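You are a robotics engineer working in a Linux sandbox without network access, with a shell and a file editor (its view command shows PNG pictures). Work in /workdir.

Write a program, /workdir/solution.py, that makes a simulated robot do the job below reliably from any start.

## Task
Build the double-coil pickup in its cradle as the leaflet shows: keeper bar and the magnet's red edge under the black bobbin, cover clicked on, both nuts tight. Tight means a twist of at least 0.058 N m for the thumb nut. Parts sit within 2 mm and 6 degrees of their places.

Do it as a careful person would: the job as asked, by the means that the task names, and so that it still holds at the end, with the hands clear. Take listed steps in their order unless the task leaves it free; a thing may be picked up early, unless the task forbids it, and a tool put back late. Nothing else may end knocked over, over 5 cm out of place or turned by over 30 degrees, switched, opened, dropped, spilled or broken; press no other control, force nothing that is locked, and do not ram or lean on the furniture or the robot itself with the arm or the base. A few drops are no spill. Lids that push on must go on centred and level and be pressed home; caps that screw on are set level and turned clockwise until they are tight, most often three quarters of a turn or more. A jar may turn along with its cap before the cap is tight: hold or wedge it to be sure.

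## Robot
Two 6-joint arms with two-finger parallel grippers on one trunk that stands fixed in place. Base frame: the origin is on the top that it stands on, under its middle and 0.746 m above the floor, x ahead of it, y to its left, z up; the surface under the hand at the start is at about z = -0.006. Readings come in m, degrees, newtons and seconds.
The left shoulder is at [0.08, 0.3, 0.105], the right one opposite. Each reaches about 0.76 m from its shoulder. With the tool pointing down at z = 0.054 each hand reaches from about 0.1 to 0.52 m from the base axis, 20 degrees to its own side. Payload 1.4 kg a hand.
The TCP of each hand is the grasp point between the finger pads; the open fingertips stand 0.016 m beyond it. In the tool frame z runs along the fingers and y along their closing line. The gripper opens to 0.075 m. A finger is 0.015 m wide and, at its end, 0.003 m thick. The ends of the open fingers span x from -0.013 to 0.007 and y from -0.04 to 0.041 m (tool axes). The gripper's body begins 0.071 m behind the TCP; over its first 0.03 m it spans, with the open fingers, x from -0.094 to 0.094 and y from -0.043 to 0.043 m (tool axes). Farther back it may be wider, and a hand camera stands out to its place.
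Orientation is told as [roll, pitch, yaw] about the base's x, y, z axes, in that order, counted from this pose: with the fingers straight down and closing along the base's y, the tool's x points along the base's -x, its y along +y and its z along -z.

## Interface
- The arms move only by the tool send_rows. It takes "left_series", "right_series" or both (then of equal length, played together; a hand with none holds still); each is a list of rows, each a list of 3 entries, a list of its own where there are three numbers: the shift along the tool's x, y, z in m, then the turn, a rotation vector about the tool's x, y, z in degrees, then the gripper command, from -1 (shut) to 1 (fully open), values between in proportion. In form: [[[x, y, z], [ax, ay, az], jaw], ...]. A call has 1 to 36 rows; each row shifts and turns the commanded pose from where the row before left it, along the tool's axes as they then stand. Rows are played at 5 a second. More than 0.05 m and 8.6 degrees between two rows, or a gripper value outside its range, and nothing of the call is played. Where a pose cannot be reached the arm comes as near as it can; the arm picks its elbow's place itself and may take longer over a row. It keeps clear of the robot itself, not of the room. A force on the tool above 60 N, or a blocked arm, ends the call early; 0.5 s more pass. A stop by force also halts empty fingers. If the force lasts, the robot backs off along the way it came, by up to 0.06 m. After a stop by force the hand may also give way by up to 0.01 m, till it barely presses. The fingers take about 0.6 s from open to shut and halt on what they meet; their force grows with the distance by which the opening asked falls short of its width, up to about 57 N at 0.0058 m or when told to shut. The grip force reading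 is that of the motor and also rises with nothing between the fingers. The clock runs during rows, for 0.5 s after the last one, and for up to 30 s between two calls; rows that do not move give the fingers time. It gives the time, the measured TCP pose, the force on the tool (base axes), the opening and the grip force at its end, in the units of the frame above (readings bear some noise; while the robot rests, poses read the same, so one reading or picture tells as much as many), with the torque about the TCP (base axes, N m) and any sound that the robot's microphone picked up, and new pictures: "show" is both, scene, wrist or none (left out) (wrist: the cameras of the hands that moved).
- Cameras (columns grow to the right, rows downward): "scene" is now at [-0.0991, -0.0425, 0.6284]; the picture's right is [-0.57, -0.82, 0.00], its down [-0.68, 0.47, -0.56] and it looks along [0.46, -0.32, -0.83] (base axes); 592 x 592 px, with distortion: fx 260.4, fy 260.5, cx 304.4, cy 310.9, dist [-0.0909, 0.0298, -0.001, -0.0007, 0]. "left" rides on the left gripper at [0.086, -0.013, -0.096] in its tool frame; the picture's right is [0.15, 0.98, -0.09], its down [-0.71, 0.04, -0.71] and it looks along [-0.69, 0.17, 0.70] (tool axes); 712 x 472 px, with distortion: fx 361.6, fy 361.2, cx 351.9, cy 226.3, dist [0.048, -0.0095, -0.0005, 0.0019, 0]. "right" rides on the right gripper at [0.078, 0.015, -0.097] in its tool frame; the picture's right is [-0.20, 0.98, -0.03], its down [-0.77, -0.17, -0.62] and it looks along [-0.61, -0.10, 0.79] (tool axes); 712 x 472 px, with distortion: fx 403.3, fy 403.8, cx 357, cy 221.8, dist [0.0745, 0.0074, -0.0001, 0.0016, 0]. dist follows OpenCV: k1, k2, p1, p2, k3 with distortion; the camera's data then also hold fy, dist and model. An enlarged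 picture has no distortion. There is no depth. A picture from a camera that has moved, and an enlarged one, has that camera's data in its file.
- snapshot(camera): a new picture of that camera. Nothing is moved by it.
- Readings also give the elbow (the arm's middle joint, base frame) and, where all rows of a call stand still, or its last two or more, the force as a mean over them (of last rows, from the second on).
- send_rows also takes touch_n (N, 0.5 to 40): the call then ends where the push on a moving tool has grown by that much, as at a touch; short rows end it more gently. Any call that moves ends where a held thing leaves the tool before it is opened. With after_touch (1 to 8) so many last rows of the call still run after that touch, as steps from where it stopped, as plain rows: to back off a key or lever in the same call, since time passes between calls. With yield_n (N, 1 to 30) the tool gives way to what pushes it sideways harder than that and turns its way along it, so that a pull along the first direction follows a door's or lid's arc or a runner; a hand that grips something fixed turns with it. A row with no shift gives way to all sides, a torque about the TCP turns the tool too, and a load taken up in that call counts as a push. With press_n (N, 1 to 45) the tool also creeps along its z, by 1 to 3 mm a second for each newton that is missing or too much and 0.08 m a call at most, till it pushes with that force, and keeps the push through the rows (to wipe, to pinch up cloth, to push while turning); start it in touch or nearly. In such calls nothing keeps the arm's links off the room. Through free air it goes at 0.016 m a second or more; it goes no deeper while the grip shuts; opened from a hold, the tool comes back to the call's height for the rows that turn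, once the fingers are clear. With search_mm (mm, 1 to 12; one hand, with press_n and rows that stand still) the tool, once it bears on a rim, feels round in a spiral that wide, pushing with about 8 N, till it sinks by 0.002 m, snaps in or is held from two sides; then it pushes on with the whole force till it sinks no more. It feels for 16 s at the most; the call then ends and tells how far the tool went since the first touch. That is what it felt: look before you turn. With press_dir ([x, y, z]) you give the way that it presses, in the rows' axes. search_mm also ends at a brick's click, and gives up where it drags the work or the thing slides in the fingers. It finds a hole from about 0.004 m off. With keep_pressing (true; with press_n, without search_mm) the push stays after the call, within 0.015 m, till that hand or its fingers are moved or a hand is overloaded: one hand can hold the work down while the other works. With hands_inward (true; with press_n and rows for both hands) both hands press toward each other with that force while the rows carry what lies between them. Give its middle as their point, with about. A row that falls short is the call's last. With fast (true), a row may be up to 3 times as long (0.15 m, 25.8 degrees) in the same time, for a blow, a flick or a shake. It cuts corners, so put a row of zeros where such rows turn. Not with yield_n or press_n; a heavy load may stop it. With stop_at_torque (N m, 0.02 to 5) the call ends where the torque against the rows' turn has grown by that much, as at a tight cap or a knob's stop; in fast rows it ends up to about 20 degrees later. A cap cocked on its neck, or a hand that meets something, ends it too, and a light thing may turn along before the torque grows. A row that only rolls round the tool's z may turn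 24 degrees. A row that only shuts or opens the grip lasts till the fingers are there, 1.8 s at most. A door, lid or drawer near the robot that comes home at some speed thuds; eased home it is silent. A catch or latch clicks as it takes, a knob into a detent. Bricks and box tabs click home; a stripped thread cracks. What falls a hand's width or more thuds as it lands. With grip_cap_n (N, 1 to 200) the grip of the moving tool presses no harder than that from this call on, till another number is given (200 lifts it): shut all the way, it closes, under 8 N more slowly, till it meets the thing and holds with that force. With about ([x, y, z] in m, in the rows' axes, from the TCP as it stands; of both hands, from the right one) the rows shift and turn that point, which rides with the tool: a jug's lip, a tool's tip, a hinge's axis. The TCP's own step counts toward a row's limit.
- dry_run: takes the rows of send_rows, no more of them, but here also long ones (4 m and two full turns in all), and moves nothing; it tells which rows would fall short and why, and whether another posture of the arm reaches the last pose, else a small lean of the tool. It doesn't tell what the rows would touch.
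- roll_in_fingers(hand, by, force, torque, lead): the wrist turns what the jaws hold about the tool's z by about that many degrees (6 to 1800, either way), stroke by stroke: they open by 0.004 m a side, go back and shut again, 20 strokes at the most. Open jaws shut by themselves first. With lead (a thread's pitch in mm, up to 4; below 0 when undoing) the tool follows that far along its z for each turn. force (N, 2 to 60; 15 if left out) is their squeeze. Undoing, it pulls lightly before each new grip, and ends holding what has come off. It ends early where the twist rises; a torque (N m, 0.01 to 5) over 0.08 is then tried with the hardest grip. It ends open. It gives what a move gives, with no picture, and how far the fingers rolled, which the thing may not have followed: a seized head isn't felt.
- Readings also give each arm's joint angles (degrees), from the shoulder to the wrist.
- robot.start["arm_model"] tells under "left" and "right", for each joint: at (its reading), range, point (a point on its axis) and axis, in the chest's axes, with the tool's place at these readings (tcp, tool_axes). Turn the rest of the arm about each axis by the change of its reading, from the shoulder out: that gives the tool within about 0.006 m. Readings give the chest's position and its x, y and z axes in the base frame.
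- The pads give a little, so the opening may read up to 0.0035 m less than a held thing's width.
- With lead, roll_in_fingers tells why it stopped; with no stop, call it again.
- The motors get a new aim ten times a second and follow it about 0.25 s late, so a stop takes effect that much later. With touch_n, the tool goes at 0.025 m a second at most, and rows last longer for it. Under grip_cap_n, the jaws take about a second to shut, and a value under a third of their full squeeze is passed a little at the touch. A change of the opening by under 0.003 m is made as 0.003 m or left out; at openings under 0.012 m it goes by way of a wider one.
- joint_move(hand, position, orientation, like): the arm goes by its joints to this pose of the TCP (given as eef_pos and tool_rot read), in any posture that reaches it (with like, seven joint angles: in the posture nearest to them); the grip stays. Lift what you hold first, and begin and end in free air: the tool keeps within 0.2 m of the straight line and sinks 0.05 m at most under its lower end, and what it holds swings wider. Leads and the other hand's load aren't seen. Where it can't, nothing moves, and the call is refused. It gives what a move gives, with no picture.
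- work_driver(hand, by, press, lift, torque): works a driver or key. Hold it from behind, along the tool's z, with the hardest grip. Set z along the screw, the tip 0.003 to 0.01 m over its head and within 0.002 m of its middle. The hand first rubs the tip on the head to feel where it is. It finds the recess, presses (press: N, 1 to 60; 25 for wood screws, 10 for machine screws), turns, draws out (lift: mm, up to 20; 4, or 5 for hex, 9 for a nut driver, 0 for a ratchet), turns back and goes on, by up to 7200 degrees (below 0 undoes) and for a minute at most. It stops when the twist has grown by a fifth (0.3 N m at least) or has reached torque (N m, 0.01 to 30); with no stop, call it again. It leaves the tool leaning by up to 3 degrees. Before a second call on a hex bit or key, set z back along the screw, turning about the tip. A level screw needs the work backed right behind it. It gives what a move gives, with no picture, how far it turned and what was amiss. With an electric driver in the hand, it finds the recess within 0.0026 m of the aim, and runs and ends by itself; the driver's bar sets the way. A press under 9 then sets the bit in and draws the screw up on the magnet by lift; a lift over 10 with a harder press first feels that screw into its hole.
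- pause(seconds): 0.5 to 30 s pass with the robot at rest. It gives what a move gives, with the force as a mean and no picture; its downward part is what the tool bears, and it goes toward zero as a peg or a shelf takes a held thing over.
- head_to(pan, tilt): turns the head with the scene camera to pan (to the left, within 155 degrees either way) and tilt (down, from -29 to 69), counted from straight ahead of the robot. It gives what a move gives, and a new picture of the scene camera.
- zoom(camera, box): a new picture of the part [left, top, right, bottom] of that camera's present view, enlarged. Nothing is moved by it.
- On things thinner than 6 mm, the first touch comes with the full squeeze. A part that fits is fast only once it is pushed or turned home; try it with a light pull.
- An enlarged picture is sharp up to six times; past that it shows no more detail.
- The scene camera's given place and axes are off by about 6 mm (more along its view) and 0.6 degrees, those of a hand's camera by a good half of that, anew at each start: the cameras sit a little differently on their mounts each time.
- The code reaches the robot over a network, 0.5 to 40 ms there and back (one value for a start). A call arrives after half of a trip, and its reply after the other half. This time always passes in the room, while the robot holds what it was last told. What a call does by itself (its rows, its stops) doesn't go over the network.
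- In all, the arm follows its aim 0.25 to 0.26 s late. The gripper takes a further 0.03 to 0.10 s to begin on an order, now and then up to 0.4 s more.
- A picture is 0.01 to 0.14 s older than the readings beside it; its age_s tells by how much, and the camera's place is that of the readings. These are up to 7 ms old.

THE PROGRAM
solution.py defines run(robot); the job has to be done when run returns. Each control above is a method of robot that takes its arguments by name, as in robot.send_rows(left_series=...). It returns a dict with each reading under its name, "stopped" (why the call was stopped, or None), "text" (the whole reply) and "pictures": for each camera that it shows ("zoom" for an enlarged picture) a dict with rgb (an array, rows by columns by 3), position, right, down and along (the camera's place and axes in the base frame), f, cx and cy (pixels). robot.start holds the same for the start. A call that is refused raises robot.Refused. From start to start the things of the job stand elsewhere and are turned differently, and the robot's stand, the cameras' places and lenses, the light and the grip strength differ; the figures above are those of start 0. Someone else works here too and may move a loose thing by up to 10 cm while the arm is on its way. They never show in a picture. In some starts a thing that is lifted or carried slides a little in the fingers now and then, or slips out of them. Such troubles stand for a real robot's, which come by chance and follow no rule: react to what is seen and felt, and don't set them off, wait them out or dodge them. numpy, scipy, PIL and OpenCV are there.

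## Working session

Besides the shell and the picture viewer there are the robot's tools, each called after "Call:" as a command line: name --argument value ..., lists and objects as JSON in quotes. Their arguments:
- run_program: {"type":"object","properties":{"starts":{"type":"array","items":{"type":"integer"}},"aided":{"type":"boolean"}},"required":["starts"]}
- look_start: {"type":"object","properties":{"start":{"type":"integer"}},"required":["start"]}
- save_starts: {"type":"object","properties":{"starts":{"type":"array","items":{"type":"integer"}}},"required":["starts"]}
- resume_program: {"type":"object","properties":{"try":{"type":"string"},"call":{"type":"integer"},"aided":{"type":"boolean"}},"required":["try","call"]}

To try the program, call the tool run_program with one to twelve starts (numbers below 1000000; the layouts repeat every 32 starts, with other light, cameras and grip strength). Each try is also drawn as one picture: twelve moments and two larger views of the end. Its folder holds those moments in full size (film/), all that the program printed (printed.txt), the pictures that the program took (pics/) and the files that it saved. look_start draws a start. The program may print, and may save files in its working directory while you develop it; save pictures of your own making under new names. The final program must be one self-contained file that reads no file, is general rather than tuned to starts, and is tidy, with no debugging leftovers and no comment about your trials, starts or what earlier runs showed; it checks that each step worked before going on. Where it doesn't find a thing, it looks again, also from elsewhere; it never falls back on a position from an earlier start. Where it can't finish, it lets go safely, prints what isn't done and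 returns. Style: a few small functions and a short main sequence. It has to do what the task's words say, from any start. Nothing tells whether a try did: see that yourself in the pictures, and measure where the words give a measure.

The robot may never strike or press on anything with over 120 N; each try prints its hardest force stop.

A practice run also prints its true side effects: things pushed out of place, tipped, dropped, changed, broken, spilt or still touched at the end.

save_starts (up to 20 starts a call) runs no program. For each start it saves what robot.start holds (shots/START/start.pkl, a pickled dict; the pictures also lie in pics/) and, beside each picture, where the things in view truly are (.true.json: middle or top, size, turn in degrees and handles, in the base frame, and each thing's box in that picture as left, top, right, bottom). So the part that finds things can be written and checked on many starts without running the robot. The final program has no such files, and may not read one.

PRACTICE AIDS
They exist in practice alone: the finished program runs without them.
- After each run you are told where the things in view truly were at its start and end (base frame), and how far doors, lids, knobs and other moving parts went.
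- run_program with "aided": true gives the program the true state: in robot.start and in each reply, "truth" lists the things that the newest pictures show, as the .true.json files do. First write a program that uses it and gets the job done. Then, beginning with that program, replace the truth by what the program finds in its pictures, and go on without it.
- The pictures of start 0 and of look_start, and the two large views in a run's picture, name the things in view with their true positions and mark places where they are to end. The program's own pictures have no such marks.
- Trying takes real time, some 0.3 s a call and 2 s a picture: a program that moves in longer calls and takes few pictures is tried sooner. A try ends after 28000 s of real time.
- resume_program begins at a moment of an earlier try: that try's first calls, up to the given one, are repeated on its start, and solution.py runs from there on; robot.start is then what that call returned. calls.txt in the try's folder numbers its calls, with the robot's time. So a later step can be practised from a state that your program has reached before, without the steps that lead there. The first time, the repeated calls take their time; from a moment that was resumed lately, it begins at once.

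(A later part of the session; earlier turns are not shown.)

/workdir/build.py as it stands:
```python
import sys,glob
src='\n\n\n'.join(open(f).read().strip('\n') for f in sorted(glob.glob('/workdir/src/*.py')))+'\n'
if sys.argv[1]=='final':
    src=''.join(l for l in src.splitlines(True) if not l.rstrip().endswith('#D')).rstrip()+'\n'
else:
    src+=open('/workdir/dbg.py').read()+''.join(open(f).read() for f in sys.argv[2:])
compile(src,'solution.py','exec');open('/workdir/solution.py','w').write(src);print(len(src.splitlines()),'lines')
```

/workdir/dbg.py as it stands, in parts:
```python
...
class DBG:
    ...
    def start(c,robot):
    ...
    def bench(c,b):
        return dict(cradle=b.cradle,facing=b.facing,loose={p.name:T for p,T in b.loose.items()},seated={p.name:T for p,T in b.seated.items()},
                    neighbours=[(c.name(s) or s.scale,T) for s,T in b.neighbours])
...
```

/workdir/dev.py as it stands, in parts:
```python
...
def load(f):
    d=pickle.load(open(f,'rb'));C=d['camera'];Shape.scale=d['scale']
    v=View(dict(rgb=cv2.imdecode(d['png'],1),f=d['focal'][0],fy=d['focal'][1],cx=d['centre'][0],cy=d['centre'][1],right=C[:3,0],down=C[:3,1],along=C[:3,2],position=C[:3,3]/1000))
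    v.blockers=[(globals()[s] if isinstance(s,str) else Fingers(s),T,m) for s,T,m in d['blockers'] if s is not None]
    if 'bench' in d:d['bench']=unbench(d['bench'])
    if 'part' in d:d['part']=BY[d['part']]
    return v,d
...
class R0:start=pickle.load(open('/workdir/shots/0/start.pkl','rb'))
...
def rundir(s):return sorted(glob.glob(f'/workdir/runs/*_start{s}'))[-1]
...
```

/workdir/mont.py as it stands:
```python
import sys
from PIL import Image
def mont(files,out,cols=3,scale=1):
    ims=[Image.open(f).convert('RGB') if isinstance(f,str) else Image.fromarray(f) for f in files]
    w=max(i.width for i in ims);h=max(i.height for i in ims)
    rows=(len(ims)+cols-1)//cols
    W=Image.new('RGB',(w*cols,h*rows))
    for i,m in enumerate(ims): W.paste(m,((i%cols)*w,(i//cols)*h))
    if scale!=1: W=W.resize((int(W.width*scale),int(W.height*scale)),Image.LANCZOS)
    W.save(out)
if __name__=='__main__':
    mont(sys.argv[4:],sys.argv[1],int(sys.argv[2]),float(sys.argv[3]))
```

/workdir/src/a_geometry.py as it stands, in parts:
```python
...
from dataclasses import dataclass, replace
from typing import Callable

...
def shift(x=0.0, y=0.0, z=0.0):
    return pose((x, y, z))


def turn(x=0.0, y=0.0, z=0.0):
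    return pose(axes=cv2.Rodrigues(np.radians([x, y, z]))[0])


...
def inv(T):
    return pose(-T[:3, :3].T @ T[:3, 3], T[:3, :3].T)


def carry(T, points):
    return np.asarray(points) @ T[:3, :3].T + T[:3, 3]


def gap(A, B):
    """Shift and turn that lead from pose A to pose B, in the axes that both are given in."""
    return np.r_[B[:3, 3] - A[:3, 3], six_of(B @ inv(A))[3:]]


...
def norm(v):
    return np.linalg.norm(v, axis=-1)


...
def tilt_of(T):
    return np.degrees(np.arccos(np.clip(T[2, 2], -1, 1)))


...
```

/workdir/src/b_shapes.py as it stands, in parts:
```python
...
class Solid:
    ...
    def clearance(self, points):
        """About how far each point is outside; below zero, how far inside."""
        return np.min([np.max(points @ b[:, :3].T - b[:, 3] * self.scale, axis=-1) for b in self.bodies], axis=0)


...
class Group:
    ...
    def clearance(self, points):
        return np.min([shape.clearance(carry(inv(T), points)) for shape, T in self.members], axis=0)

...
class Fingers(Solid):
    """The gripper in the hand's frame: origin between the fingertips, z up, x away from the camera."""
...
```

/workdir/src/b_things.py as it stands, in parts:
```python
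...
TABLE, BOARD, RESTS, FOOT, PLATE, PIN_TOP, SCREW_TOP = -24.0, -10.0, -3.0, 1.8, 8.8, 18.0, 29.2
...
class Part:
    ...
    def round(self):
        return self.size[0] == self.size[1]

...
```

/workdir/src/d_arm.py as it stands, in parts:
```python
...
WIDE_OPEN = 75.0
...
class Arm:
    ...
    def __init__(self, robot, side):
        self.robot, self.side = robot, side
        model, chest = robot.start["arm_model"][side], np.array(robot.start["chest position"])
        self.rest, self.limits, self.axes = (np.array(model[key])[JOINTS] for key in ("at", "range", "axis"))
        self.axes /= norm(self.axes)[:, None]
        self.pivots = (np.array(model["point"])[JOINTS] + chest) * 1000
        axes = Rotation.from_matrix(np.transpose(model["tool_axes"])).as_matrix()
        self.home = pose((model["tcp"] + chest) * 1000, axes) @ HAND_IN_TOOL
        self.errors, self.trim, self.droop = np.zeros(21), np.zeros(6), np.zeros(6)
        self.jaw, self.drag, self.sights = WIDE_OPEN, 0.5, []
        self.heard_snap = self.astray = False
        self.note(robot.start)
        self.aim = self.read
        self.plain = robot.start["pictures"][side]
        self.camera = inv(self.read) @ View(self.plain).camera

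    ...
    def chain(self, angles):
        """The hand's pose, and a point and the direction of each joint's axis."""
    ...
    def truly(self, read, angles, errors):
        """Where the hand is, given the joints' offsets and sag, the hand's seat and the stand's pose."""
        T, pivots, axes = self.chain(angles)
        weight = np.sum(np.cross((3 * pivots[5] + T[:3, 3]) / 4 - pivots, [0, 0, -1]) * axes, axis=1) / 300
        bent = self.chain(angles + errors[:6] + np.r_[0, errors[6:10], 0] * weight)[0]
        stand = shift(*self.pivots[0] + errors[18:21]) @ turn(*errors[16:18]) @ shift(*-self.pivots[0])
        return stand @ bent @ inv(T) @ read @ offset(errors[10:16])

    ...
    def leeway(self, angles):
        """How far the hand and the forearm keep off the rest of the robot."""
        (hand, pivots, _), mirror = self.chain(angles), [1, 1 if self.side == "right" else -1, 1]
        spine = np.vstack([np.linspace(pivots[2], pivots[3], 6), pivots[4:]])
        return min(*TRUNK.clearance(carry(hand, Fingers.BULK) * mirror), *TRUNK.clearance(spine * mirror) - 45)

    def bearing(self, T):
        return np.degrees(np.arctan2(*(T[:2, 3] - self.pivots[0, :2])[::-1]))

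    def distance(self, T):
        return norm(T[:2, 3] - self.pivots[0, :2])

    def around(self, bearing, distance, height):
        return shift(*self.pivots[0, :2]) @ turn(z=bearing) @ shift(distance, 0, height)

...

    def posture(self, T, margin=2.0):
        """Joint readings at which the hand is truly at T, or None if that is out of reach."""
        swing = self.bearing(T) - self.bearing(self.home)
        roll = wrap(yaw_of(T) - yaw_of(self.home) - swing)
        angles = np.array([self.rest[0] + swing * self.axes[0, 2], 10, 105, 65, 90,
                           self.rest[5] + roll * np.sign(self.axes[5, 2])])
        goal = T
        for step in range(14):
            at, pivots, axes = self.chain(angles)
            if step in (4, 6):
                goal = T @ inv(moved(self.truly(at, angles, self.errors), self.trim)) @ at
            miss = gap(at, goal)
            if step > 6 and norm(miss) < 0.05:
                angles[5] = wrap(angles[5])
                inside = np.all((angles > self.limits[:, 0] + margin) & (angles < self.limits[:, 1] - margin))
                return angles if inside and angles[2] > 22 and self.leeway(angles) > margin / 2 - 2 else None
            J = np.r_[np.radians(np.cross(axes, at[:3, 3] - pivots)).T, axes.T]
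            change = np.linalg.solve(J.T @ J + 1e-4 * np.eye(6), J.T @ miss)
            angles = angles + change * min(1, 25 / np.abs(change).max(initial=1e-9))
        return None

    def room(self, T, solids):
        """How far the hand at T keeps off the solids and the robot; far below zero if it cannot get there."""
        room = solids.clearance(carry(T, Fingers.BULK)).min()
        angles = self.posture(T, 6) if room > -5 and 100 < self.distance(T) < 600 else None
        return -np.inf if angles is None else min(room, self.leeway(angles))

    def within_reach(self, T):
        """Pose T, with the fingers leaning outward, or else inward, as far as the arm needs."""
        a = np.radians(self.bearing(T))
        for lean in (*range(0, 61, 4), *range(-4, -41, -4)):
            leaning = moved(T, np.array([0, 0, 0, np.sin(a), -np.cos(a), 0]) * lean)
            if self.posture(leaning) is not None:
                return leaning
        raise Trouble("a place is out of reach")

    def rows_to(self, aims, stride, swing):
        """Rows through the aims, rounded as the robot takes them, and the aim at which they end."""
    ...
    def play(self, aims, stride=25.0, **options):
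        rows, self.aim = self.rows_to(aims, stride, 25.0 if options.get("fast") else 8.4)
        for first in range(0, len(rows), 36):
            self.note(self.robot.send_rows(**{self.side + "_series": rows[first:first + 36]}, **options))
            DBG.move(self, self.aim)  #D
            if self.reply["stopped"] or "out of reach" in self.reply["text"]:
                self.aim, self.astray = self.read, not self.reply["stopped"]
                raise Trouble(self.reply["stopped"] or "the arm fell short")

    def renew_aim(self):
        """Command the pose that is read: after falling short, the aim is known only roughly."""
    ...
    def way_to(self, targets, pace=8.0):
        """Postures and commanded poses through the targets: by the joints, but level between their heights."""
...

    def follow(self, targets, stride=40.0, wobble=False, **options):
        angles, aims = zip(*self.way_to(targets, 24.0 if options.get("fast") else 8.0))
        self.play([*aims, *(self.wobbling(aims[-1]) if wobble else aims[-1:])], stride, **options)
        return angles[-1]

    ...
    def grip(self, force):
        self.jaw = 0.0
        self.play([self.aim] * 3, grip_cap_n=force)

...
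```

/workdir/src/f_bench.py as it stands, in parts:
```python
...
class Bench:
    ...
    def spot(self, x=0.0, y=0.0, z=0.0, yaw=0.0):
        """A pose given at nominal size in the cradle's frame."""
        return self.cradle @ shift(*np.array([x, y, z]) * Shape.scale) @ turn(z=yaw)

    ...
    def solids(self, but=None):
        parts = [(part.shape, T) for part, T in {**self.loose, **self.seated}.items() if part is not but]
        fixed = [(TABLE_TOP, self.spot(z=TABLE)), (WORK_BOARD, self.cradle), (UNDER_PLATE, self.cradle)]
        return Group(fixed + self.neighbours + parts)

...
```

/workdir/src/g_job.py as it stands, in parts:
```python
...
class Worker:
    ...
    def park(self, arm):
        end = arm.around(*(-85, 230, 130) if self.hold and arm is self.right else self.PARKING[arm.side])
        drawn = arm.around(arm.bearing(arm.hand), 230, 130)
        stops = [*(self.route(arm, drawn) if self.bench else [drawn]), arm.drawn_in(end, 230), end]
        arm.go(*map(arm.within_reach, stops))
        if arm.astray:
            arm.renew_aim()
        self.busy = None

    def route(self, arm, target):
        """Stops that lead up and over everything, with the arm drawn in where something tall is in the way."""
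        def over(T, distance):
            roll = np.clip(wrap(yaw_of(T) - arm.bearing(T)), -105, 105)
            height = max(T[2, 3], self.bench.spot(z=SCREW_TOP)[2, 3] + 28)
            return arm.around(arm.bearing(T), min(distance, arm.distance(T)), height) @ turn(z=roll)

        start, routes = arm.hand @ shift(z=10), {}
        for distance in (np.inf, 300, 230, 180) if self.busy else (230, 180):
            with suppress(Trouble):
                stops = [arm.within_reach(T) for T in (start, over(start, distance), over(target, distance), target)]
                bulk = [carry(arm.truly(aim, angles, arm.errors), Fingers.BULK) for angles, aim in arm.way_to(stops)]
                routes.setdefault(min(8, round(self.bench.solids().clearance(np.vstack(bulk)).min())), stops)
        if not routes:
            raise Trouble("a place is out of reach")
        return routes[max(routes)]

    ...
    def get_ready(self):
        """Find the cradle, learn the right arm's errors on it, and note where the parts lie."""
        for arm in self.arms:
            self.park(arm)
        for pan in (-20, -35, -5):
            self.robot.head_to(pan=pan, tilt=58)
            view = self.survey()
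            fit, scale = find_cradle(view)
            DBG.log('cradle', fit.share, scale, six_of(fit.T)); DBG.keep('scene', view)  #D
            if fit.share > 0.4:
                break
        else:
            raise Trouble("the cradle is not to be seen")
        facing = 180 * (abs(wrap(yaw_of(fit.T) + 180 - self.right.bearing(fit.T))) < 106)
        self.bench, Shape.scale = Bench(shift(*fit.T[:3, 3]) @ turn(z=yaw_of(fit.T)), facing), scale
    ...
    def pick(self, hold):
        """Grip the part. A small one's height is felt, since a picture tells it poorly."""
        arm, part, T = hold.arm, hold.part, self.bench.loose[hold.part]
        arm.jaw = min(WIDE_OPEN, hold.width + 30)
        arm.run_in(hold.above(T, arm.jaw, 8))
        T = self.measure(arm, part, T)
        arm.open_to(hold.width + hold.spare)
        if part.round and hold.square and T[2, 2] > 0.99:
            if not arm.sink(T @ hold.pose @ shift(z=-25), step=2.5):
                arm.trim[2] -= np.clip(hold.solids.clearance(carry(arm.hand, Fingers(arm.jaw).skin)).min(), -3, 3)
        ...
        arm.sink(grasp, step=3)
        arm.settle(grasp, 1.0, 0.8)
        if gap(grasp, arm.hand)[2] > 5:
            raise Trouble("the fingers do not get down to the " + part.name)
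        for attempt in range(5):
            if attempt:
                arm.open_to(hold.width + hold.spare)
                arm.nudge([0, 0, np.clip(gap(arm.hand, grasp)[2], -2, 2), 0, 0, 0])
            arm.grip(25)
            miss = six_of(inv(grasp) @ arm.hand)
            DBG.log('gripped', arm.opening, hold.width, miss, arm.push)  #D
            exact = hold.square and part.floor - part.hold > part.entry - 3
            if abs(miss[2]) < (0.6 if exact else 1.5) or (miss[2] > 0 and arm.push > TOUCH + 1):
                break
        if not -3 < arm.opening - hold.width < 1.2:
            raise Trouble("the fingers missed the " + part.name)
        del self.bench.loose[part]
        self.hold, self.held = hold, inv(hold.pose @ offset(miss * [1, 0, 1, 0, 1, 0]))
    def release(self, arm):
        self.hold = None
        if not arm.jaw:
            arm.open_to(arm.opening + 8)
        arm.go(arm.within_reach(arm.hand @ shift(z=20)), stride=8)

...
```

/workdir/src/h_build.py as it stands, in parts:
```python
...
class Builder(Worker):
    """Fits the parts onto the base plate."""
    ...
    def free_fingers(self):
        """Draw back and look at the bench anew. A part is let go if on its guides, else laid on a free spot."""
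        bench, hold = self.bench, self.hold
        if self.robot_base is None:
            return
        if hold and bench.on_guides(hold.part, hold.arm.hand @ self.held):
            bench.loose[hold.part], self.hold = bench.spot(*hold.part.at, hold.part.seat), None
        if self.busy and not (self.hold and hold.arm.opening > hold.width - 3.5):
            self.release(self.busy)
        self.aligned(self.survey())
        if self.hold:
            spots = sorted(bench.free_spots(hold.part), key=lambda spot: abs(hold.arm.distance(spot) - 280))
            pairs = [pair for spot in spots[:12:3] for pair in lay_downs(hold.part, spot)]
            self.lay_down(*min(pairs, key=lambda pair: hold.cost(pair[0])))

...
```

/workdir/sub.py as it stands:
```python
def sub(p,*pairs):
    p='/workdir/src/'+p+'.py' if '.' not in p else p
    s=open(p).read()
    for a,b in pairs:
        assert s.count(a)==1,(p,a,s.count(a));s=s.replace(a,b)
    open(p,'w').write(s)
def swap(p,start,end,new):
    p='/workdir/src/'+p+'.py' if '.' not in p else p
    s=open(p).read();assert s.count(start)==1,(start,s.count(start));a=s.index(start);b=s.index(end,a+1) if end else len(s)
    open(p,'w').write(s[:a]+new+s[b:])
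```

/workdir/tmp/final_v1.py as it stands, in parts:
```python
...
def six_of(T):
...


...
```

View /workdir/tmp/m175.jpg

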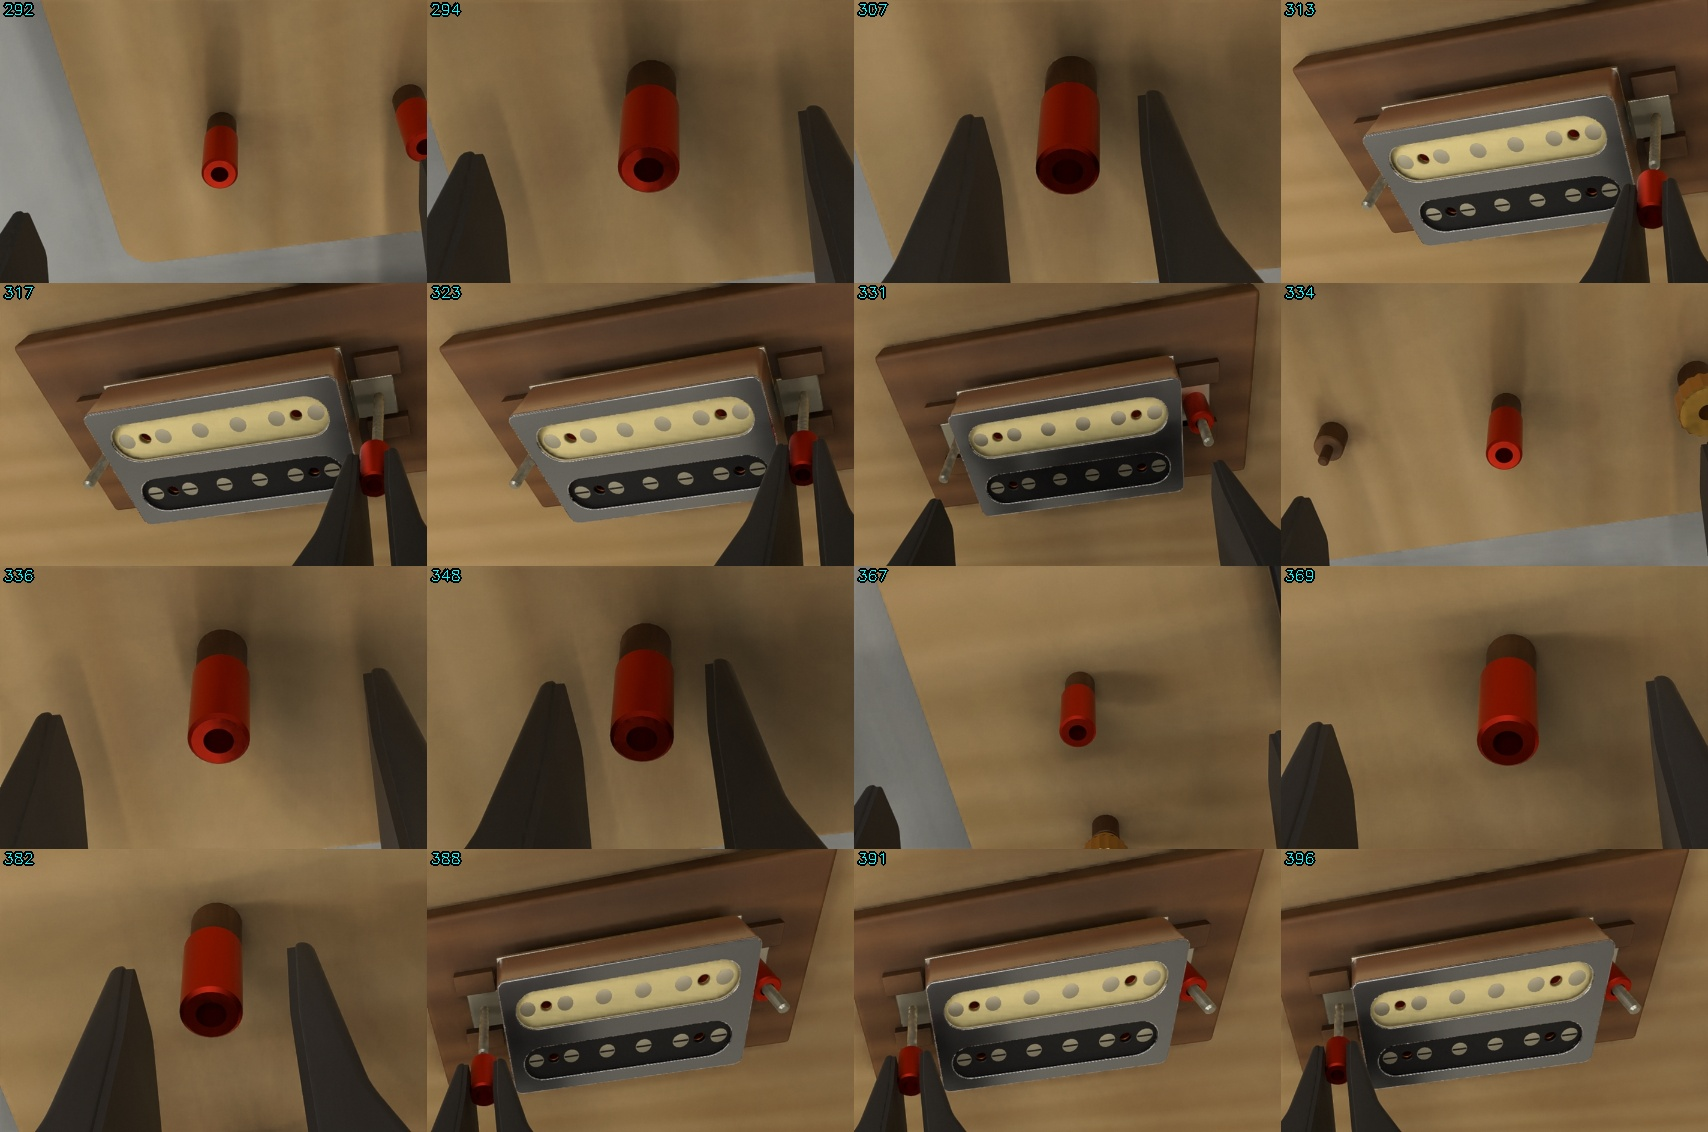

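```bash
cd /workdir && cat > solution.py <<'E'
def run(robot):
    print(robot.start['text'][-800:])
E
cat > t12.py <<'E'
from dev import *
# routes between random reachable poses: least leeway and clearance on the way
v,d=load(sorted(glob.glob(rundir(150)+'/dbg/*_hover.pkl'))[0]);b=d['bench']
class R(R0):Refused=KeyError
w=Builder(R);w.bench=b;rng=np.random.default_rng(1)
for arm in w.arms:
    poses=[]
    while len(poses)<60:
        T=shift(rng.uniform(70,260),rng.uniform(-220,200),rng.uniform(15,40))@turn(z=rng.uniform(-180,180))@turn(y=rng.choice([0,0,18,-18,36,-36]))
        if arm.room(T,b.solids())>-5 and arm.posture(T@shift(z=22),3) is not None and arm.leeway(arm.posture(T))<40:poses.append(T)
    far=[b.spot(z=40,yaw=y) for y in(b.facing,90)]+[arm.around(0,230,130)]
    far=[T for T in far if arm.posture(T) is not None]
    res=[];t=time.time()
    for k,A in enumerate(poses):
        for a,c in((A,poses[k-1]),(A,far[k%len(far)]),(far[k%len(far)],A),(A,arm.around(arm.bearing(A),230,130))):
            arm.angles=arm.posture(a);arm.aim=arm.read=arm.chain(arm.angles)[0];w.busy=arm
            try:
                if c[2,3]==130 and a is A and c is not far[-1]:
                    got=[];arm.go=lambda *s:got.extend(s);w.park(arm);stops=got
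                else:stops=w.route(arm,c@shift(z=20))
                way=arm.way_to(stops)
                res.append((min(arm.leeway(q) for q,_ in way),min(b.solids().clearance(carry(T,Fingers.BULK)).min() for _,T in way),max(tilt_of(T) for T in stops[1:-1]),len(way)))
            except Trouble:res.append((-99,0,0,0))
    r=np.array(res)
    for j,n in enumerate(('near-near','near-far','far-near','park')):
        x=r[j::4];print(arm.side,n,'trouble',(x[:,0]==-99).sum(),'lee',np.sort(x[x[:,0]>-99,0])[:9].round(),'clear',np.sort(x[:,1])[:3].round(),'lean',np.sort(x[:,2])[-4:].round(),'rows',x[:,3].mean().round())
    print('%.2f s'%((time.time()-t)/len(r)))
E
python3 t12.py
```

```text
right near-near trouble 0 lee [-42. -41. -24.  -5.  -4.  -4.  -1.  -0.   0.] clear [-18. -14.  -4.] lean [28. 28. 28. 32.] rows 17.0
right near-far trouble 0 lee [-41.  -0.  -0.   0.   1.   3.   3.   3.   5.] clear [-18.  -4.  -1.] lean [12. 12. 28. 32.] rows 14.0
right far-near trouble 0 lee [-42.  -1.   0.   1.   2.   3.   4.   4.   6.] clear [-14.  -4.   1.] lean [ 8.  8. 28. 28.] rows 14.0
right park trouble 0 lee [-41. -25. -11.  -9.  -6.  -2.  -0.  -0.   0.] clear [-18.  -4.  -1.] lean [12. 12. 28. 32.] rows 39.0
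0.17 s
left near-near trouble 0 lee [-9. -6. -2. -1. -0.  0.  1.  2.  3.] clear [-7. -5.  1.] lean [20. 28. 28. 32.] rows 18.0
left near-far trouble 0 lee [-4. -0.  0.  3.  3.  4.  4.  5.  6.] clear [-5.  1.  1.] lean [20. 20. 28. 32.] rows 15.0
left far-near trouble 0 lee [-1.  1.  3.  3.  3.  4.  4.  6.  6.] clear [-7.  2.  3.] lean [16. 16. 28. 28.] rows 15.0
left park trouble 0 lee [-36. -13. -11.  -3.  -1.  -0.   0.   2.   3.] clear [-5.  1.  1.] lean [20. 20. 28. 32.] rows 25.0
0.17 s
```

Call:
resume_program --try "043_start175" --call 352

```text
start 175: the program ran to its end; ended at 573 s after 0 calls; force stops 1, the hardest at 60 N; side effects: hb tube is still touched; picture: runs/045_start175/film.png
truly, at the start (base frame, m): maple spacer middle [0.193, -0.201, 0.016], turned -97.0 degrees; steel keeper bar middle [0.247, -0.216, 0.016], turned 73.0 degrees; bar magnet middle [0.3, -0.219, 0.016], turned 91.0 degrees; black bobbin middle [0.333, -0.112, 0.013], turned 85.0 degrees; cream bobbin middle [0.16, -0.065, 0.009], turned -179.0 degrees; mounting ring middle [0.162, -0.468, 0.017], turned -86.0 degrees; pickup cover middle [0.293, -0.392, 0.016], turned 120.0 degrees; alloy jig middle [0.325, 0.246, 0.017], turned -100.0 degrees; control plate work board middle [0.325, 0.246, 0.008], turned -100.0 degrees; double-coil pickup leaflet middle [0.487, -0.432, 0.127], turned -92.0 degrees; green tone pot middle [0.297, 0.387, 0.029], turned -100.0 degrees; brass control plate middle [0.403, 0.425, 0.016], turned -100.0 degrees; blue volume pot middle [0.305, 0.436, 0.029], turned -100.0 degrees; control plate leaflet middle [0.575, 0.204, 0.127], turned -100.0 degrees; pickup base plate middle [0.227, -0.336, 0.032], turned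 -100.0 degrees; humbucker work board middle [0.227, -0.336, 0.009], turned -100.0 degrees
truly, at the end (base frame, m): black bobbin middle [0.236, -0.337, 0.034], turned 81.0 degrees; cream bobbin middle [0.218, -0.334, 0.034], turned -99.0 degrees; mounting ring middle [0.162, -0.468, 0.017], turned -86.0 degrees; height sleeve middle [0.168, -0.561, 0.025], turned -100.0 degrees; pickup cover middle [0.227, -0.336, 0.034], turned -99.0 degrees; thumb nut middle [0.21, -0.568, 0.02], turned -59.0 degrees; thumb nut middle [0.252, -0.575, 0.02], turned 103.0 degrees; green tone pot middle [0.297, 0.387, 0.029], turned -100.0 degrees; blue volume pot middle [0.305, 0.436, 0.029], turned -100.0 degrees; toggle switch middle [0.316, 0.484, 0.033], turned -100.0 degrees; brass control plate middle [0.403, 0.425, 0.016], turned -100.0 degrees; alloy jig middle [0.325, 0.246, 0.017], turned -100.0 degrees; control plate work board middle [0.325, 0.246, 0.008], turned -100.0 degrees; pickup base plate middle [0.227, -0.336, 0.032], turned -99.0 degrees; humbucker work board middle [0.227, -0.336, 0.009], turned -99.0 degrees; folded red t-shirt middle [0.033, -0.769, 0.003], turned -101.0 degrees
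.0, 102.9, 80.2, 90.0, 0.0]
left_elbow: [0.065, 0.3019, 0.3691]
right_eef_pos: [0.1607, -0.5738, 0.0431]
right_tool_rot: [2.0, -2.4, -99.4]
right_contact_force: [0.5, 1.0, 0.8]
right_mean force: [0.08, -2.0, 2.04]
right_ft_torque: [0.01, -0.02, -0.02]
right_gripper_width: 0.0066
right_finger_force: 26.0
right_joint angles: [-73.9, 12.7, 0.0, 109.0, 55.2, 89.2, 25.4]
right_elbow: [0.082, -0.375, 0.3628]
right joints allow a turn about the tool's z of: [90.0, -150.0]
chest position: [0.0001, -0.0, 0.1051]
chest axes: [[1.0, 0.0, 0.0], [0.0, 1.0, 0.0], [0.0, 0.0, 1.0]]
head pan, tilt: [-19.9, 58.1]
stops so far: 1, the hardest at 60 N
stopped in row 1 (right hand): the force on the tool passed its limit at 60 N (the readings are from after the stop); the commanded pose is now the measured one
```

```bash
cd /workdir; ./P <<'E'
from sub import *
sub('a_geometry',("from typing import Callable","from itertools import product\nfrom typing import Callable"))
sub('d_arm',
("        self.robot, self.side = robot, side\n","        self.robot, self.side, self.inward = robot, side, 1 if side == \"right\" else -1\n"),
("        self.jaw, self.drag, self.sights = WIDE_OPEN, 0.5, []\n","        self.jaw, self.drag, self.sights, self.way_back = WIDE_OPEN, 0.5, [], []\n"),
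("self.chain(angles), [1, 1 if self.side == \"right\" else -1, 1]","self.chain(angles), [1, self.inward, 1]"),
("    def posture(self, T, margin=2.0):",
'''    def swung_clear(self, T):
        """Pose T, swung about the arm's upright axis till the hand has room to turn beside the mast."""
        excess = max(0, self.inward * self.bearing(T) - 60)
        return self.around(-self.inward * excess, 0, 0) @ inv(self.around(0, 0, 0)) @ T

    def posture(self, T, margin=2.0):'''),
('''        rows, self.aim = self.rows_to(aims, stride, 25.0 if options.get("fast") else 8.4)
''','''        """Send rows through the aims. Where the arm falls short, note a pose that it has passed."""
        passed, self.way_back = [self.aim, *aims], []
        rows, self.aim = self.rows_to(aims, stride, 25.0 if options.get("fast") else 8.4)
'''),
('''                self.aim, self.astray = self.read, not self.reply["stopped"]
''','''                self.aim, self.astray = self.read, not self.reply["stopped"]
                if self.astray:
                    self.way_back = [passed[max(0, np.argmin([norm(gap(self.read, T)) for T in passed]) - 2)]]
'''))
sub('g_job',
("        drawn = arm.around(arm.bearing(arm.hand), 230, 130)\n","        drawn = arm.swung_clear(arm.around(arm.bearing(arm.hand), 230, 130))\n"),
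('"""Stops that lead up and over everything, with the arm drawn in where something tall is in the way."""','"""Stops that lead up and over everything, drawn in or swung aside where something tall is in the way."""'),
('''        for distance in (np.inf, 300, 230, 180) if self.busy else (230, 180):
            with suppress(Trouble):
                stops = [arm.within_reach(T) for T in (start, over(start, distance), over(target, distance), target)]
                bulk = [carry(arm.truly(aim, angles, arm.errors), Fingers.BULK) for angles, aim in arm.way_to(stops)]
                routes.setdefault(min(8, round(self.bench.solids().clearance(np.vstack(bulk)).min())), stops)
''','''        for distance, detour in product((np.inf, 300, 230, 180) if self.busy else (230, 180), (False, True)):
            up, down = over(start, distance), over(target, distance)
            between = [arm.swung_clear(T) for T in (up, down) if detour]
            with suppress(Trouble):
                stops = [arm.within_reach(T) for T in (start, up, *between, down, target)]
                routes.setdefault(min(8, round(arm.room_along(stops, self.bench.solids()))), stops)
            if 8 in routes:
                break
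'''),
('''            arm.grip(25)
''','''            for force in (7, 25) if part.round else (25,):
                arm.grip(force)
'''),
('''"""Grip the part. A small one's height is felt, since a picture tells it poorly."""''','''"""Grip the part. A small one is met gently, and its height is felt, since a picture tells it poorly."""'''))
sub('d_arm',("    def follow(self, targets,",'''    def room_along(self, targets, solids):
        """The least room that the hand has on its way through the targets."""
        way = self.way_to(targets)
        bulk = np.vstack([carry(self.truly(aim, angles, self.errors), Fingers.BULK) for angles, aim in way])
        return min(solids.clearance(bulk).min(), *(self.leeway(angles) + 10 for angles, _ in way))

    def follow(self, targets,'''))
sub('h_build',('''        if self.robot_base is None:
            return
''','''        for arm in self.arms:
            arm.play(arm.way_back, 8)
        if self.robot_base is None:
            return
'''))
E
python3 t12.py; cat > solution.py <<'E'
def run(robot):
    def go(j,n,**k):
        t=go.t;r=robot.send_rows(right_series=[[[0,0,0],[0,0,0],j]]*n,**k);go.t=r['t']
        print(j,k,round(r['t']-t,1),r['right_gripper_width'],r['right_finger_force'],r['right_eef_pos'],r['stopped'])
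    go.t=robot.start['t']
    for _ in range(2):
        go(-.52,2);go(-1,3,grip_cap_n=7);go(-1,3,grip_cap_n=25)
    go(-.52,2);go(-1,3,grip_cap_n=25)
E
```

```text
right near-near trouble 0 lee [-42. -41.  -4.  -1.  -0.   0.   0.   0.   1.] clear [-18. -17.  -4.] lean [28. 28. 28. 32.] rows 17.0
right near-far trouble 0 lee [-41.  -0.  -0.   0.   1.   3.   3.   3.   5.] clear [-18.  -4.  -1.] lean [12. 12. 28. 32.] rows 14.0
right far-near trouble 0 lee [-42.  -1.   0.   1.   2.   3.   4.   4.   6.] clear [-17.  -4.   1.] lean [ 8. 20. 28. 28.] rows 14.0
right park trouble 0 lee [-41.  -0.   0.   0.   1.   2.   3.   3.   3.] clear [-18.  -4.  -1.] lean [12. 12. 28. 32.] rows 38.0
0.15 s
left near-near trouble 0 lee [-9. -2. -1. -0.  0.  1.  2.  3.  3.] clear [-7. -5.  1.] lean [20. 28. 28. 32.] rows 18.0
left near-far trouble 0 lee [-4. -0.  0.  3.  3.  4.  4.  5.  6.] clear [-5.  1.  1.] lean [20. 20. 28. 32.] rows 15.0
left far-near trouble 0 lee [-1.  1.  3.  3.  3.  4.  4.  6.  6.] clear [-7.  2.  3.] lean [16. 16. 28. 28.] rows 15.0
left park trouble 0 lee [-4. -1. -0.  0.  3.  3.  4.  4.  5.] clear [-5.  1.  1.] lean [20. 20. 28. 32.] rows 24.0
0.13 s
```

Call:
resume_program --try "043_start175" --call 352

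```text
start 175: the program ran to its end; ended at 583 s after 8 calls; force stops 1, the hardest at 60 N; side effects: hb tube is still touched; picture: runs/046_start175/film.png
truly, at the start (base frame, m): maple spacer middle [0.193, -0.201, 0.016], turned -97.0 degrees; steel keeper bar middle [0.247, -0.216, 0.016], turned 73.0 degrees; bar magnet middle [0.3, -0.219, 0.016], turned 91.0 degrees; black bobbin middle [0.333, -0.112, 0.013], turned 85.0 degrees; cream bobbin middle [0.16, -0.065, 0.009], turned -179.0 degrees; mounting ring middle [0.162, -0.468, 0.017], turned -86.0 degrees; pickup cover middle [0.293, -0.392, 0.016], turned 120.0 degrees; alloy jig middle [0.325, 0.246, 0.017], turned -100.0 degrees; control plate work board middle [0.325, 0.246, 0.008], turned -100.0 degrees; double-coil pickup leaflet middle [0.487, -0.432, 0.127], turned -92.0 degrees; green tone pot middle [0.297, 0.387, 0.029], turned -100.0 degrees; brass control plate middle [0.403, 0.425, 0.016], turned -100.0 degrees; blue volume pot middle [0.305, 0.436, 0.029], turned -100.0 degrees; control plate leaflet middle [0.575, 0.204, 0.127], turned -100.0 degrees; pickup base plate middle [0.227, -0.336, 0.032], turned -100.0 degrees; humbucker work board middle [0.227, -0.336, 0.009], turned -100.0 degrees
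truly, at the end (base frame, m): black bobbin middle [0.236, -0.337, 0.034], turned 81.0 degrees; cream bobbin middle [0.218, -0.334, 0.034], turned -99.0 degrees; mounting ring middle [0.162, -0.468, 0.017], turned -86.0 degrees; height sleeve middle [0.167, -0.561, 0.022], turned -100.0 degrees; pickup cover middle [0.227, -0.336, 0.034], turned -99.0 degrees; thumb nut middle [0.21, -0.568, 0.02], turned -59.0 degrees; thumb nut middle [0.252, -0.575, 0.02], turned 103.0 degrees; green tone pot middle [0.297, 0.387, 0.029], turned -100.0 degrees; blue volume pot middle [0.305, 0.436, 0.029], turned -100.0 degrees; toggle switch middle [0.316, 0.484, 0.033], turned -100.0 degrees; brass control plate middle [0.403, 0.425, 0.016], turned -100.0 degrees; alloy jig middle [0.325, 0.246, 0.017], turned -100.0 degrees; control plate work board middle [0.325, 0.246, 0.008], turned -100.0 degrees; pickup base plate middle [0.227, -0.336, 0.032], turned -99.0 degrees; humbucker work board middle [0.227, -0.336, 0.009], turned -99.0 degrees; folded red t-shirt middle [0.033, -0.769, 0.003], turned -101.0 degrees
-0.52 {} 1.1 0.0177 0.0 [0.1606, -0.5733, 0.0413] None
-1 {'grip_cap_n': 7} 1.7 0.0069 9.6 [0.1604, -0.5725, 0.041] None
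-1 {'grip_cap_n': 25} 1.1 0.0063 46.5 [0.1602, -0.5726, 0.041] None
-0.52 {} 1.2 0.0183 0.0 [0.1601, -0.5727, 0.041] None
-1 {'grip_cap_n': 7} 1.7 0.0066 27.6 [0.1605, -0.5725, 0.041] None
-1 {'grip_cap_n': 25} 1.1 0.0066 28.0 [0.1605, -0.5725, 0.041] None
-0.52 {} 1.1 0.0174 0.0 [0.1602, -0.5726, 0.041] None
-1 {'grip_cap_n': 25} 1.7 0.0066 24.7 [0.1603, -0.5726, 0.041] None
```

```bash
cd /workdir && cp tmp/final_v1.py solution.py; ./P <<'E'
from sub import *
sub('g_job',('''            for force in (7, 25) if part.round else (25,):
                arm.grip(force)
''','''            arm.grip(25)
'''),('''"""Grip the part. A small one is met gently, and its height is felt, since a picture tells it poorly."""''','''"""Grip the part. A small one's height is felt, since a picture tells it poorly."""'''))
s=open('t12.py').read().replace("            except Trouble:res","                if res[-1][0]<-15 and a is A and c is not poses[k-1] and c[2,3]!=130:print(six_of(a).round(),tilt_of(a),arm.angles.round());print([(six_of(T).round()) for T in stops]);print([round(arm.leeway(q)) for q,_ in way])\n            except Trouble:res").replace('<60:','<150:')
open('t12.py','w').write(s)
E
python3 t12.py
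```

```text
[ 76. 119.  35.  23.  -6. 148.] 18.000000000000007 [ 86.  30.  82.  59.  74. -62.]
[array([ 79., 118.,  44.,  23.,  -6., 148.]), array([  68., -120.,   76.,    1.,   -5.,  149.]), array([  67., -120.,  150.,    0.,    0.,   88.]), array([ 69., -70., 150.,   0.,   0.,  88.])]
[12, 17, -16, -39, -41, -31, -19, 1, 0, 1, 1, -1, 0, 8, 6, -5, 0]
[76. 55. 39. -2. 18. 13.] 18.000000000000007 [73. 32. 85. 72. 74. 59.]
[array([79., 56., 49., -2., 18., 13.]), array([  70., -120.,   76.,    0.,    0.,   13.]), array([ 181., -167.,   78.,    0.,    0.,   11.]), array([290., -47.,  78.,   0.,   0.,  11.])]
[16, 4, -8, -17, -3, 20, 44, 53, 62, 67, 65, 54, 54, 75, 105, 106, 114, 123]
right near-near trouble 0 lee [-42. -41. -17. -15.  -4.  -1.  -1.  -0.   0.] clear [-18. -17.  -9.] lean [28. 28. 28. 32.] rows 17.0
right near-far trouble 0 lee [-41. -17.  -1.  -0.  -0.   0.   0.   1.   1.] clear [-18.  -9.  -4.] lean [24. 28. 28. 32.] rows 14.0
right far-near trouble 0 lee [-42. -15.  -1.   0.   1.   1.   1.   1.   1.] clear [-17.  -7.  -4.] lean [20. 24. 28. 28.] rows 14.0
right park trouble 0 lee [-41. -17.  -1.  -0.   0.   0.   0.   1.   1.] clear [-18.  -9.  -4.] lean [24. 28. 28. 32.] rows 39.0
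0.15 s
left near-near trouble 0 lee [-6. -2. -1. -1. -1. -1. -1. -0. -0.] clear [-35.  -3.   3.] lean [28. 28. 28. 36.] rows 18.0
left near-far trouble 0 lee [-2. -1. -1. -1. -1. -0.  0.  0.  0.] clear [-35.  -3.   4.] lean [24. 28. 28. 36.] rows 16.0
left far-near trouble 0 lee [-1. -0. -0. -0.  1.  1.  1.  1.  1.] clear [3. 3. 6.] lean [24. 24. 28. 28.] rows 16.0
left park trouble 0 lee [-2. -1. -1. -1. -1. -1. -0.  0.  0.] clear [-35.  -3.   4.] lean [24. 28. 28. 36.] rows 24.0
0.10 s
```

```bash
cd /workdir && ./P <<'E'
from sub import *
sub('g_job',('''            up, down = over(start, distance), over(target, distance)
            between = [arm.swung_clear(T) for T in (up, down) if detour]
            with suppress(Trouble):
                stops = [arm.within_reach(T) for T in (start, up, *between, down, target)]
''','''            tops = [over(start, distance), over(target, distance)]
            if detour:
                tops = [raised(start), *map(arm.swung_clear, tops), raised(target)]
            with suppress(Trouble):
                stops = [arm.within_reach(T) for T in (start, *tops, target)]
'''),('''        def over(T, distance):
''','''        def raised(T):
            return shift(z=max(0, self.bench.spot(z=SCREW_TOP)[2, 3] + 28 - T[2, 3])) @ T

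        def over(T, distance):
'''),('''            height = max(T[2, 3], self.bench.spot(z=SCREW_TOP)[2, 3] + 28)
            return arm.around(arm.bearing(T), min(distance, arm.distance(T)), height) @ turn(z=roll)
''','''            return arm.around(arm.bearing(T), min(distance, arm.distance(T)), raised(T)[2, 3]) @ turn(z=roll)
'''))
E
python3 t12.py
```

```text
right near-near trouble 0 lee [-4. -1. -0.  0.  0.  0.  1.  1.  1.] clear [-9. -7. -4.] lean [36. 36. 36. 36.] rows 17.0
right near-far trouble 0 lee [-1. -0. -0.  0.  0.  1.  1.  1.  2.] clear [-9. -4. -1.] lean [24. 28. 28. 32.] rows 14.0
right far-near trouble 0 lee [-1.  0.  1.  1.  1.  1.  1.  1.  1.] clear [-7. -4.  1.] lean [20. 24. 28. 28.] rows 13.0
right park trouble 0 lee [-1. -0. -0.  0.  0.  0.  1.  1.  2.] clear [-9. -4. -1.] lean [28. 28. 32. 36.] rows 39.0
0.13 s
left near-near trouble 0 lee [-1. -1. -1. -1. -0. -0. -0.  0.  0.] clear [-35.  -3.   3.] lean [36. 36. 36. 37.] rows 18.0
left near-far trouble 0 lee [-2. -1. -1. -1. -0.  0.  0.  1.  1.] clear [-35.  -3.   4.] lean [36. 36. 36. 36.] rows 16.0
left far-near trouble 0 lee [-1. -0. -0. -0.  1.  1.  1.  1.  2.] clear [3. 3. 6.] lean [24. 28. 28. 36.] rows 16.0
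left park trouble 0 lee [-2. -1. -1. -1. -1. -0.  0.  0.  0.] clear [-35.  -3.   4.] lean [36. 36. 36. 36.] rows 24.0
0.10 s
```

```bash
cd /workdir && sed -i 's/if res\[-1\]\[0\]<-15 and/if res[-1][1]<-8 and/; s/print(\[round(arm.leeway(q)) for q,_ in way\])/print([[round(s.clearance(carry(inv(P)@T,Fingers.BULK)).min()) for _,T in way][:8] for s,P in b.neighbours])/' t12.py && python3 t12.py | grep -v trouble | cut -c1-400
cat > e_back.py <<'E'

def run(robot):
    b=Builder(robot);a=b.right
    for arm in b.arms:b.park(arm)
    a.go(a.around(-85,230,130),a.around(60,300,100),a.around(84,355,85))
    try:a.play([a.aim@turn(z=-k) for k in range(8,100,8)],40)
    except Trouble as e:print(e,a.angles,a.leeway(a.angles),len(a.way_back))
    b.free_fingers();print(a.angles,a.leeway(a.angles))
    b.release(a);b.park(a);print(a.angles,a.astray)
E
python3 build.py dev e_back.py
```

```text
[ 235. -211.   25.  -49.   10.  150.] 36.0 [ 74. -16. 153.  48. 126. -82.]
[array([ 230., -208.,   33.,  -49.,   10.,  150.]), array([ 230., -208.,   76.,    0.,    0.,  133.]), array([290., -47.,  78.,   0.,   0.,  11.]), array([290., -47.,  78.,   0.,   0.,  11.])]
[[319, 307, 300, 299, 308, 323, 316, 310], [228, 217, 208, 201, 196, 194, 196, 190], [123, 121, 120, 120, 119, 116, 124, 124], [390, 385, 373, 368, 378, 393, 386, 381], [-9, 1, 21, 36, 45, 50, 53, 57]]
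0.14 s
[ 189. -140.   19.  -12.  -35.  -36.] 36.0 [ 80.  25.  99.  28. 113.  36.]
[array([ 184., -137.,   27.,  -45.,  -57.,  -25.]), array([ 184., -137.,   76.,   -7.,   -5.,  -37.]), array([290., -47.,  78.,   0.,   0.,  11.]), array([290., -47.,  78.,   0.,   0.,  11.])]
[[254, 257, 248, 239, 228, 217, 204, 191], [217, 217, 218, 218, 219, 219, 219, 219], [174, 177, 182, 188, 193, 198, 206, 215], [328, 333, 337, 340, 338, 335, 320, 308], [17, 20, 21, 21, 22, 22, 20, 19]]
0.10 s
1745 lines
```

Call:
run_program --starts '[182]' --aided true

```text
start 182: the program ran to its end; ended at 31 s after 8 calls; force stops 0; side effects: none; picture: runs/047_start182/film.png
truly, at the start (base frame, m): maple spacer middle [0.209, 0.053, 0.014], turned 74.0 degrees; steel keeper bar middle [0.258, 0.062, 0.014], turned 105.0 degrees; bar magnet middle [0.319, 0.076, 0.014], turned -67.0 degrees; black bobbin middle [0.292, 0.191, 0.011], turned 93.0 degrees; cream bobbin middle [0.185, 0.199, 0.012], turned -38.0 degrees; mounting ring middle [0.276, -0.198, 0.015], turned 112.0 degrees; pickup cover middle [0.13, -0.058, 0.0], turned -137.0 degrees; thumb nut middle [0.348, -0.276, 0.017], turned -44.0 degrees; thumb nut middle [0.389, -0.269, 0.017], turned -118.0 degrees; cream dome knob middle [0.272, 0.295, 0.024], turned -80.0 degrees; black dome knob middle [0.262, 0.354, 0.024], turned -80.0 degrees; double-coil pickup leaflet middle [0.524, -0.122, 0.116], turned -80.0 degrees; small silver ring nut middle [0.186, 0.261, 0.018], turned -80.0 degrees; small black ring nut middle [0.177, 0.315, 0.018], turned -80.0 degrees; control plate leaflet middle [0.439, 0.568, 0.116], turned -80.0 degrees; pickup base plate middle [0.289, -0.056, 0.029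], turned -80.0 degrees
truly, at the end (base frame, m): maple spacer middle [0.209, 0.053, 0.014], turned 74.0 degrees; steel keeper bar middle [0.258, 0.062, 0.014], turned 105.0 degrees; bar magnet middle [0.319, 0.076, 0.014], turned -67.0 degrees; black bobbin middle [0.292, 0.191, 0.011], turned 93.0 degrees; cream bobbin middle [0.185, 0.199, 0.012], turned -38.0 degrees; mounting ring middle [0.276, -0.198, 0.015], turned 112.0 degrees; pickup cover middle [0.13, -0.058, 0.0], turned -137.0 degrees; black dome knob middle [0.262, 0.354, 0.024], turned -80.0 degrees; cream dome knob middle [0.272, 0.295, 0.024], turned -80.0 degrees; small black ring nut middle [0.177, 0.315, 0.018], turned -80.0 degrees; small silver ring nut middle [0.186, 0.261, 0.018], turned -80.0 degrees; alloy jig middle [0.189, 0.525, 0.017], turned -80.0 degrees; control plate work board middle [0.189, 0.525, 0.007], turned -80.0 degrees; control plate leaflet middle [0.439, 0.568, 0.116], turned -80.0 degrees; green tone pot middle [0.108, 0.663, 0.031], turned -80.0 degrees; folded red t-shirt middle [0.233, -0.537, 0.022], turned -79.0 degrees
[76.6 18.7 88.4 73.2 90.  88. ] 12.119352424389099
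[-123.7   33.1   56.2   82.7   90.     0.2] False
```

```bash
cd /workdir && ./P <<'E'
from sub import *
sub('d_arm',('with the fingers leaning outward, or else inward, as far as the arm needs','with the fingers leaning outward or inward as far as the arm needs'),
("for lean in (*range(0, 61, 4), *range(-4, -41, -4)):","for lean in sorted(range(60, -41, -4), key=abs):"))
E
python3 t12.py | cut -c1-300; sed -i 's/a.around(84,355,85)/a.around(88.5,355,85)/' e_back.py; python3 build.py dev e_back.py
```

```text
[ 235. -211.   25.  -49.   10.  150.] 36.0 [ 74. -16. 153.  48. 126. -82.]
[array([ 230., -208.,   33.,  -49.,   10.,  150.]), array([ 230., -208.,   76.,    0.,    0.,  133.]), array([290., -47.,  78.,   0.,   0.,  11.]), array([290., -47.,  78.,   0.,   0.,  11.])]
[[319, 307, 300, 299, 308, 323, 316, 310], [228, 217, 208, 201, 196, 194, 196, 190], [123, 121, 120, 120, 119, 116, 124, 124], [390, 385, 373, 368, 378, 393, 386, 381], [-9, 1, 21, 36, 45, 50, 53, 57]]
right near-near trouble 0 lee [-4. -1. -0.  0.  0.  0.  1.  1.  1.] clear [-9. -7. -4.] lean [36. 36. 36. 36.] rows 17.0
right near-far trouble 0 lee [-1. -0. -0.  0.  0.  1.  1.  1.  2.] clear [-9. -4. -1.] lean [24. 28. 28. 32.] rows 14.0
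right far-near trouble 0 lee [-1.  0.  1.  1.  1.  1.  1.  1.  1.] clear [-7. -4.  1.] lean [20. 24. 28. 28.] rows 13.0
right park trouble 0 lee [-1. -0. -0.  0.  0.  0.  1.  1.  2.] clear [-9. -4. -1.] lean [28. 28. 32. 36.] rows 39.0
0.13 s
left near-near trouble 0 lee [-1. -1. -1. -1. -0. -0. -0.  0.  0.] clear [-3.  3.  3.] lean [36. 36. 36. 37.] rows 18.0
left near-far trouble 0 lee [-2. -1. -1. -1. -0.  0.  0.  1.  1.] clear [-3.  4.  5.] lean [36. 36. 36. 36.] rows 16.0
left far-near trouble 0 lee [-1. -0. -0. -0.  1.  1.  1.  1.  2.] clear [3. 3. 6.] lean [24. 28. 28. 36.] rows 16.0
left park trouble 0 lee [-2. -1. -1. -1. -1. -0.  0.  0.  0.] clear [-3.  4.  5.] lean [36. 36. 36. 36.] rows 24.0
0.10 s
1745 lines
```

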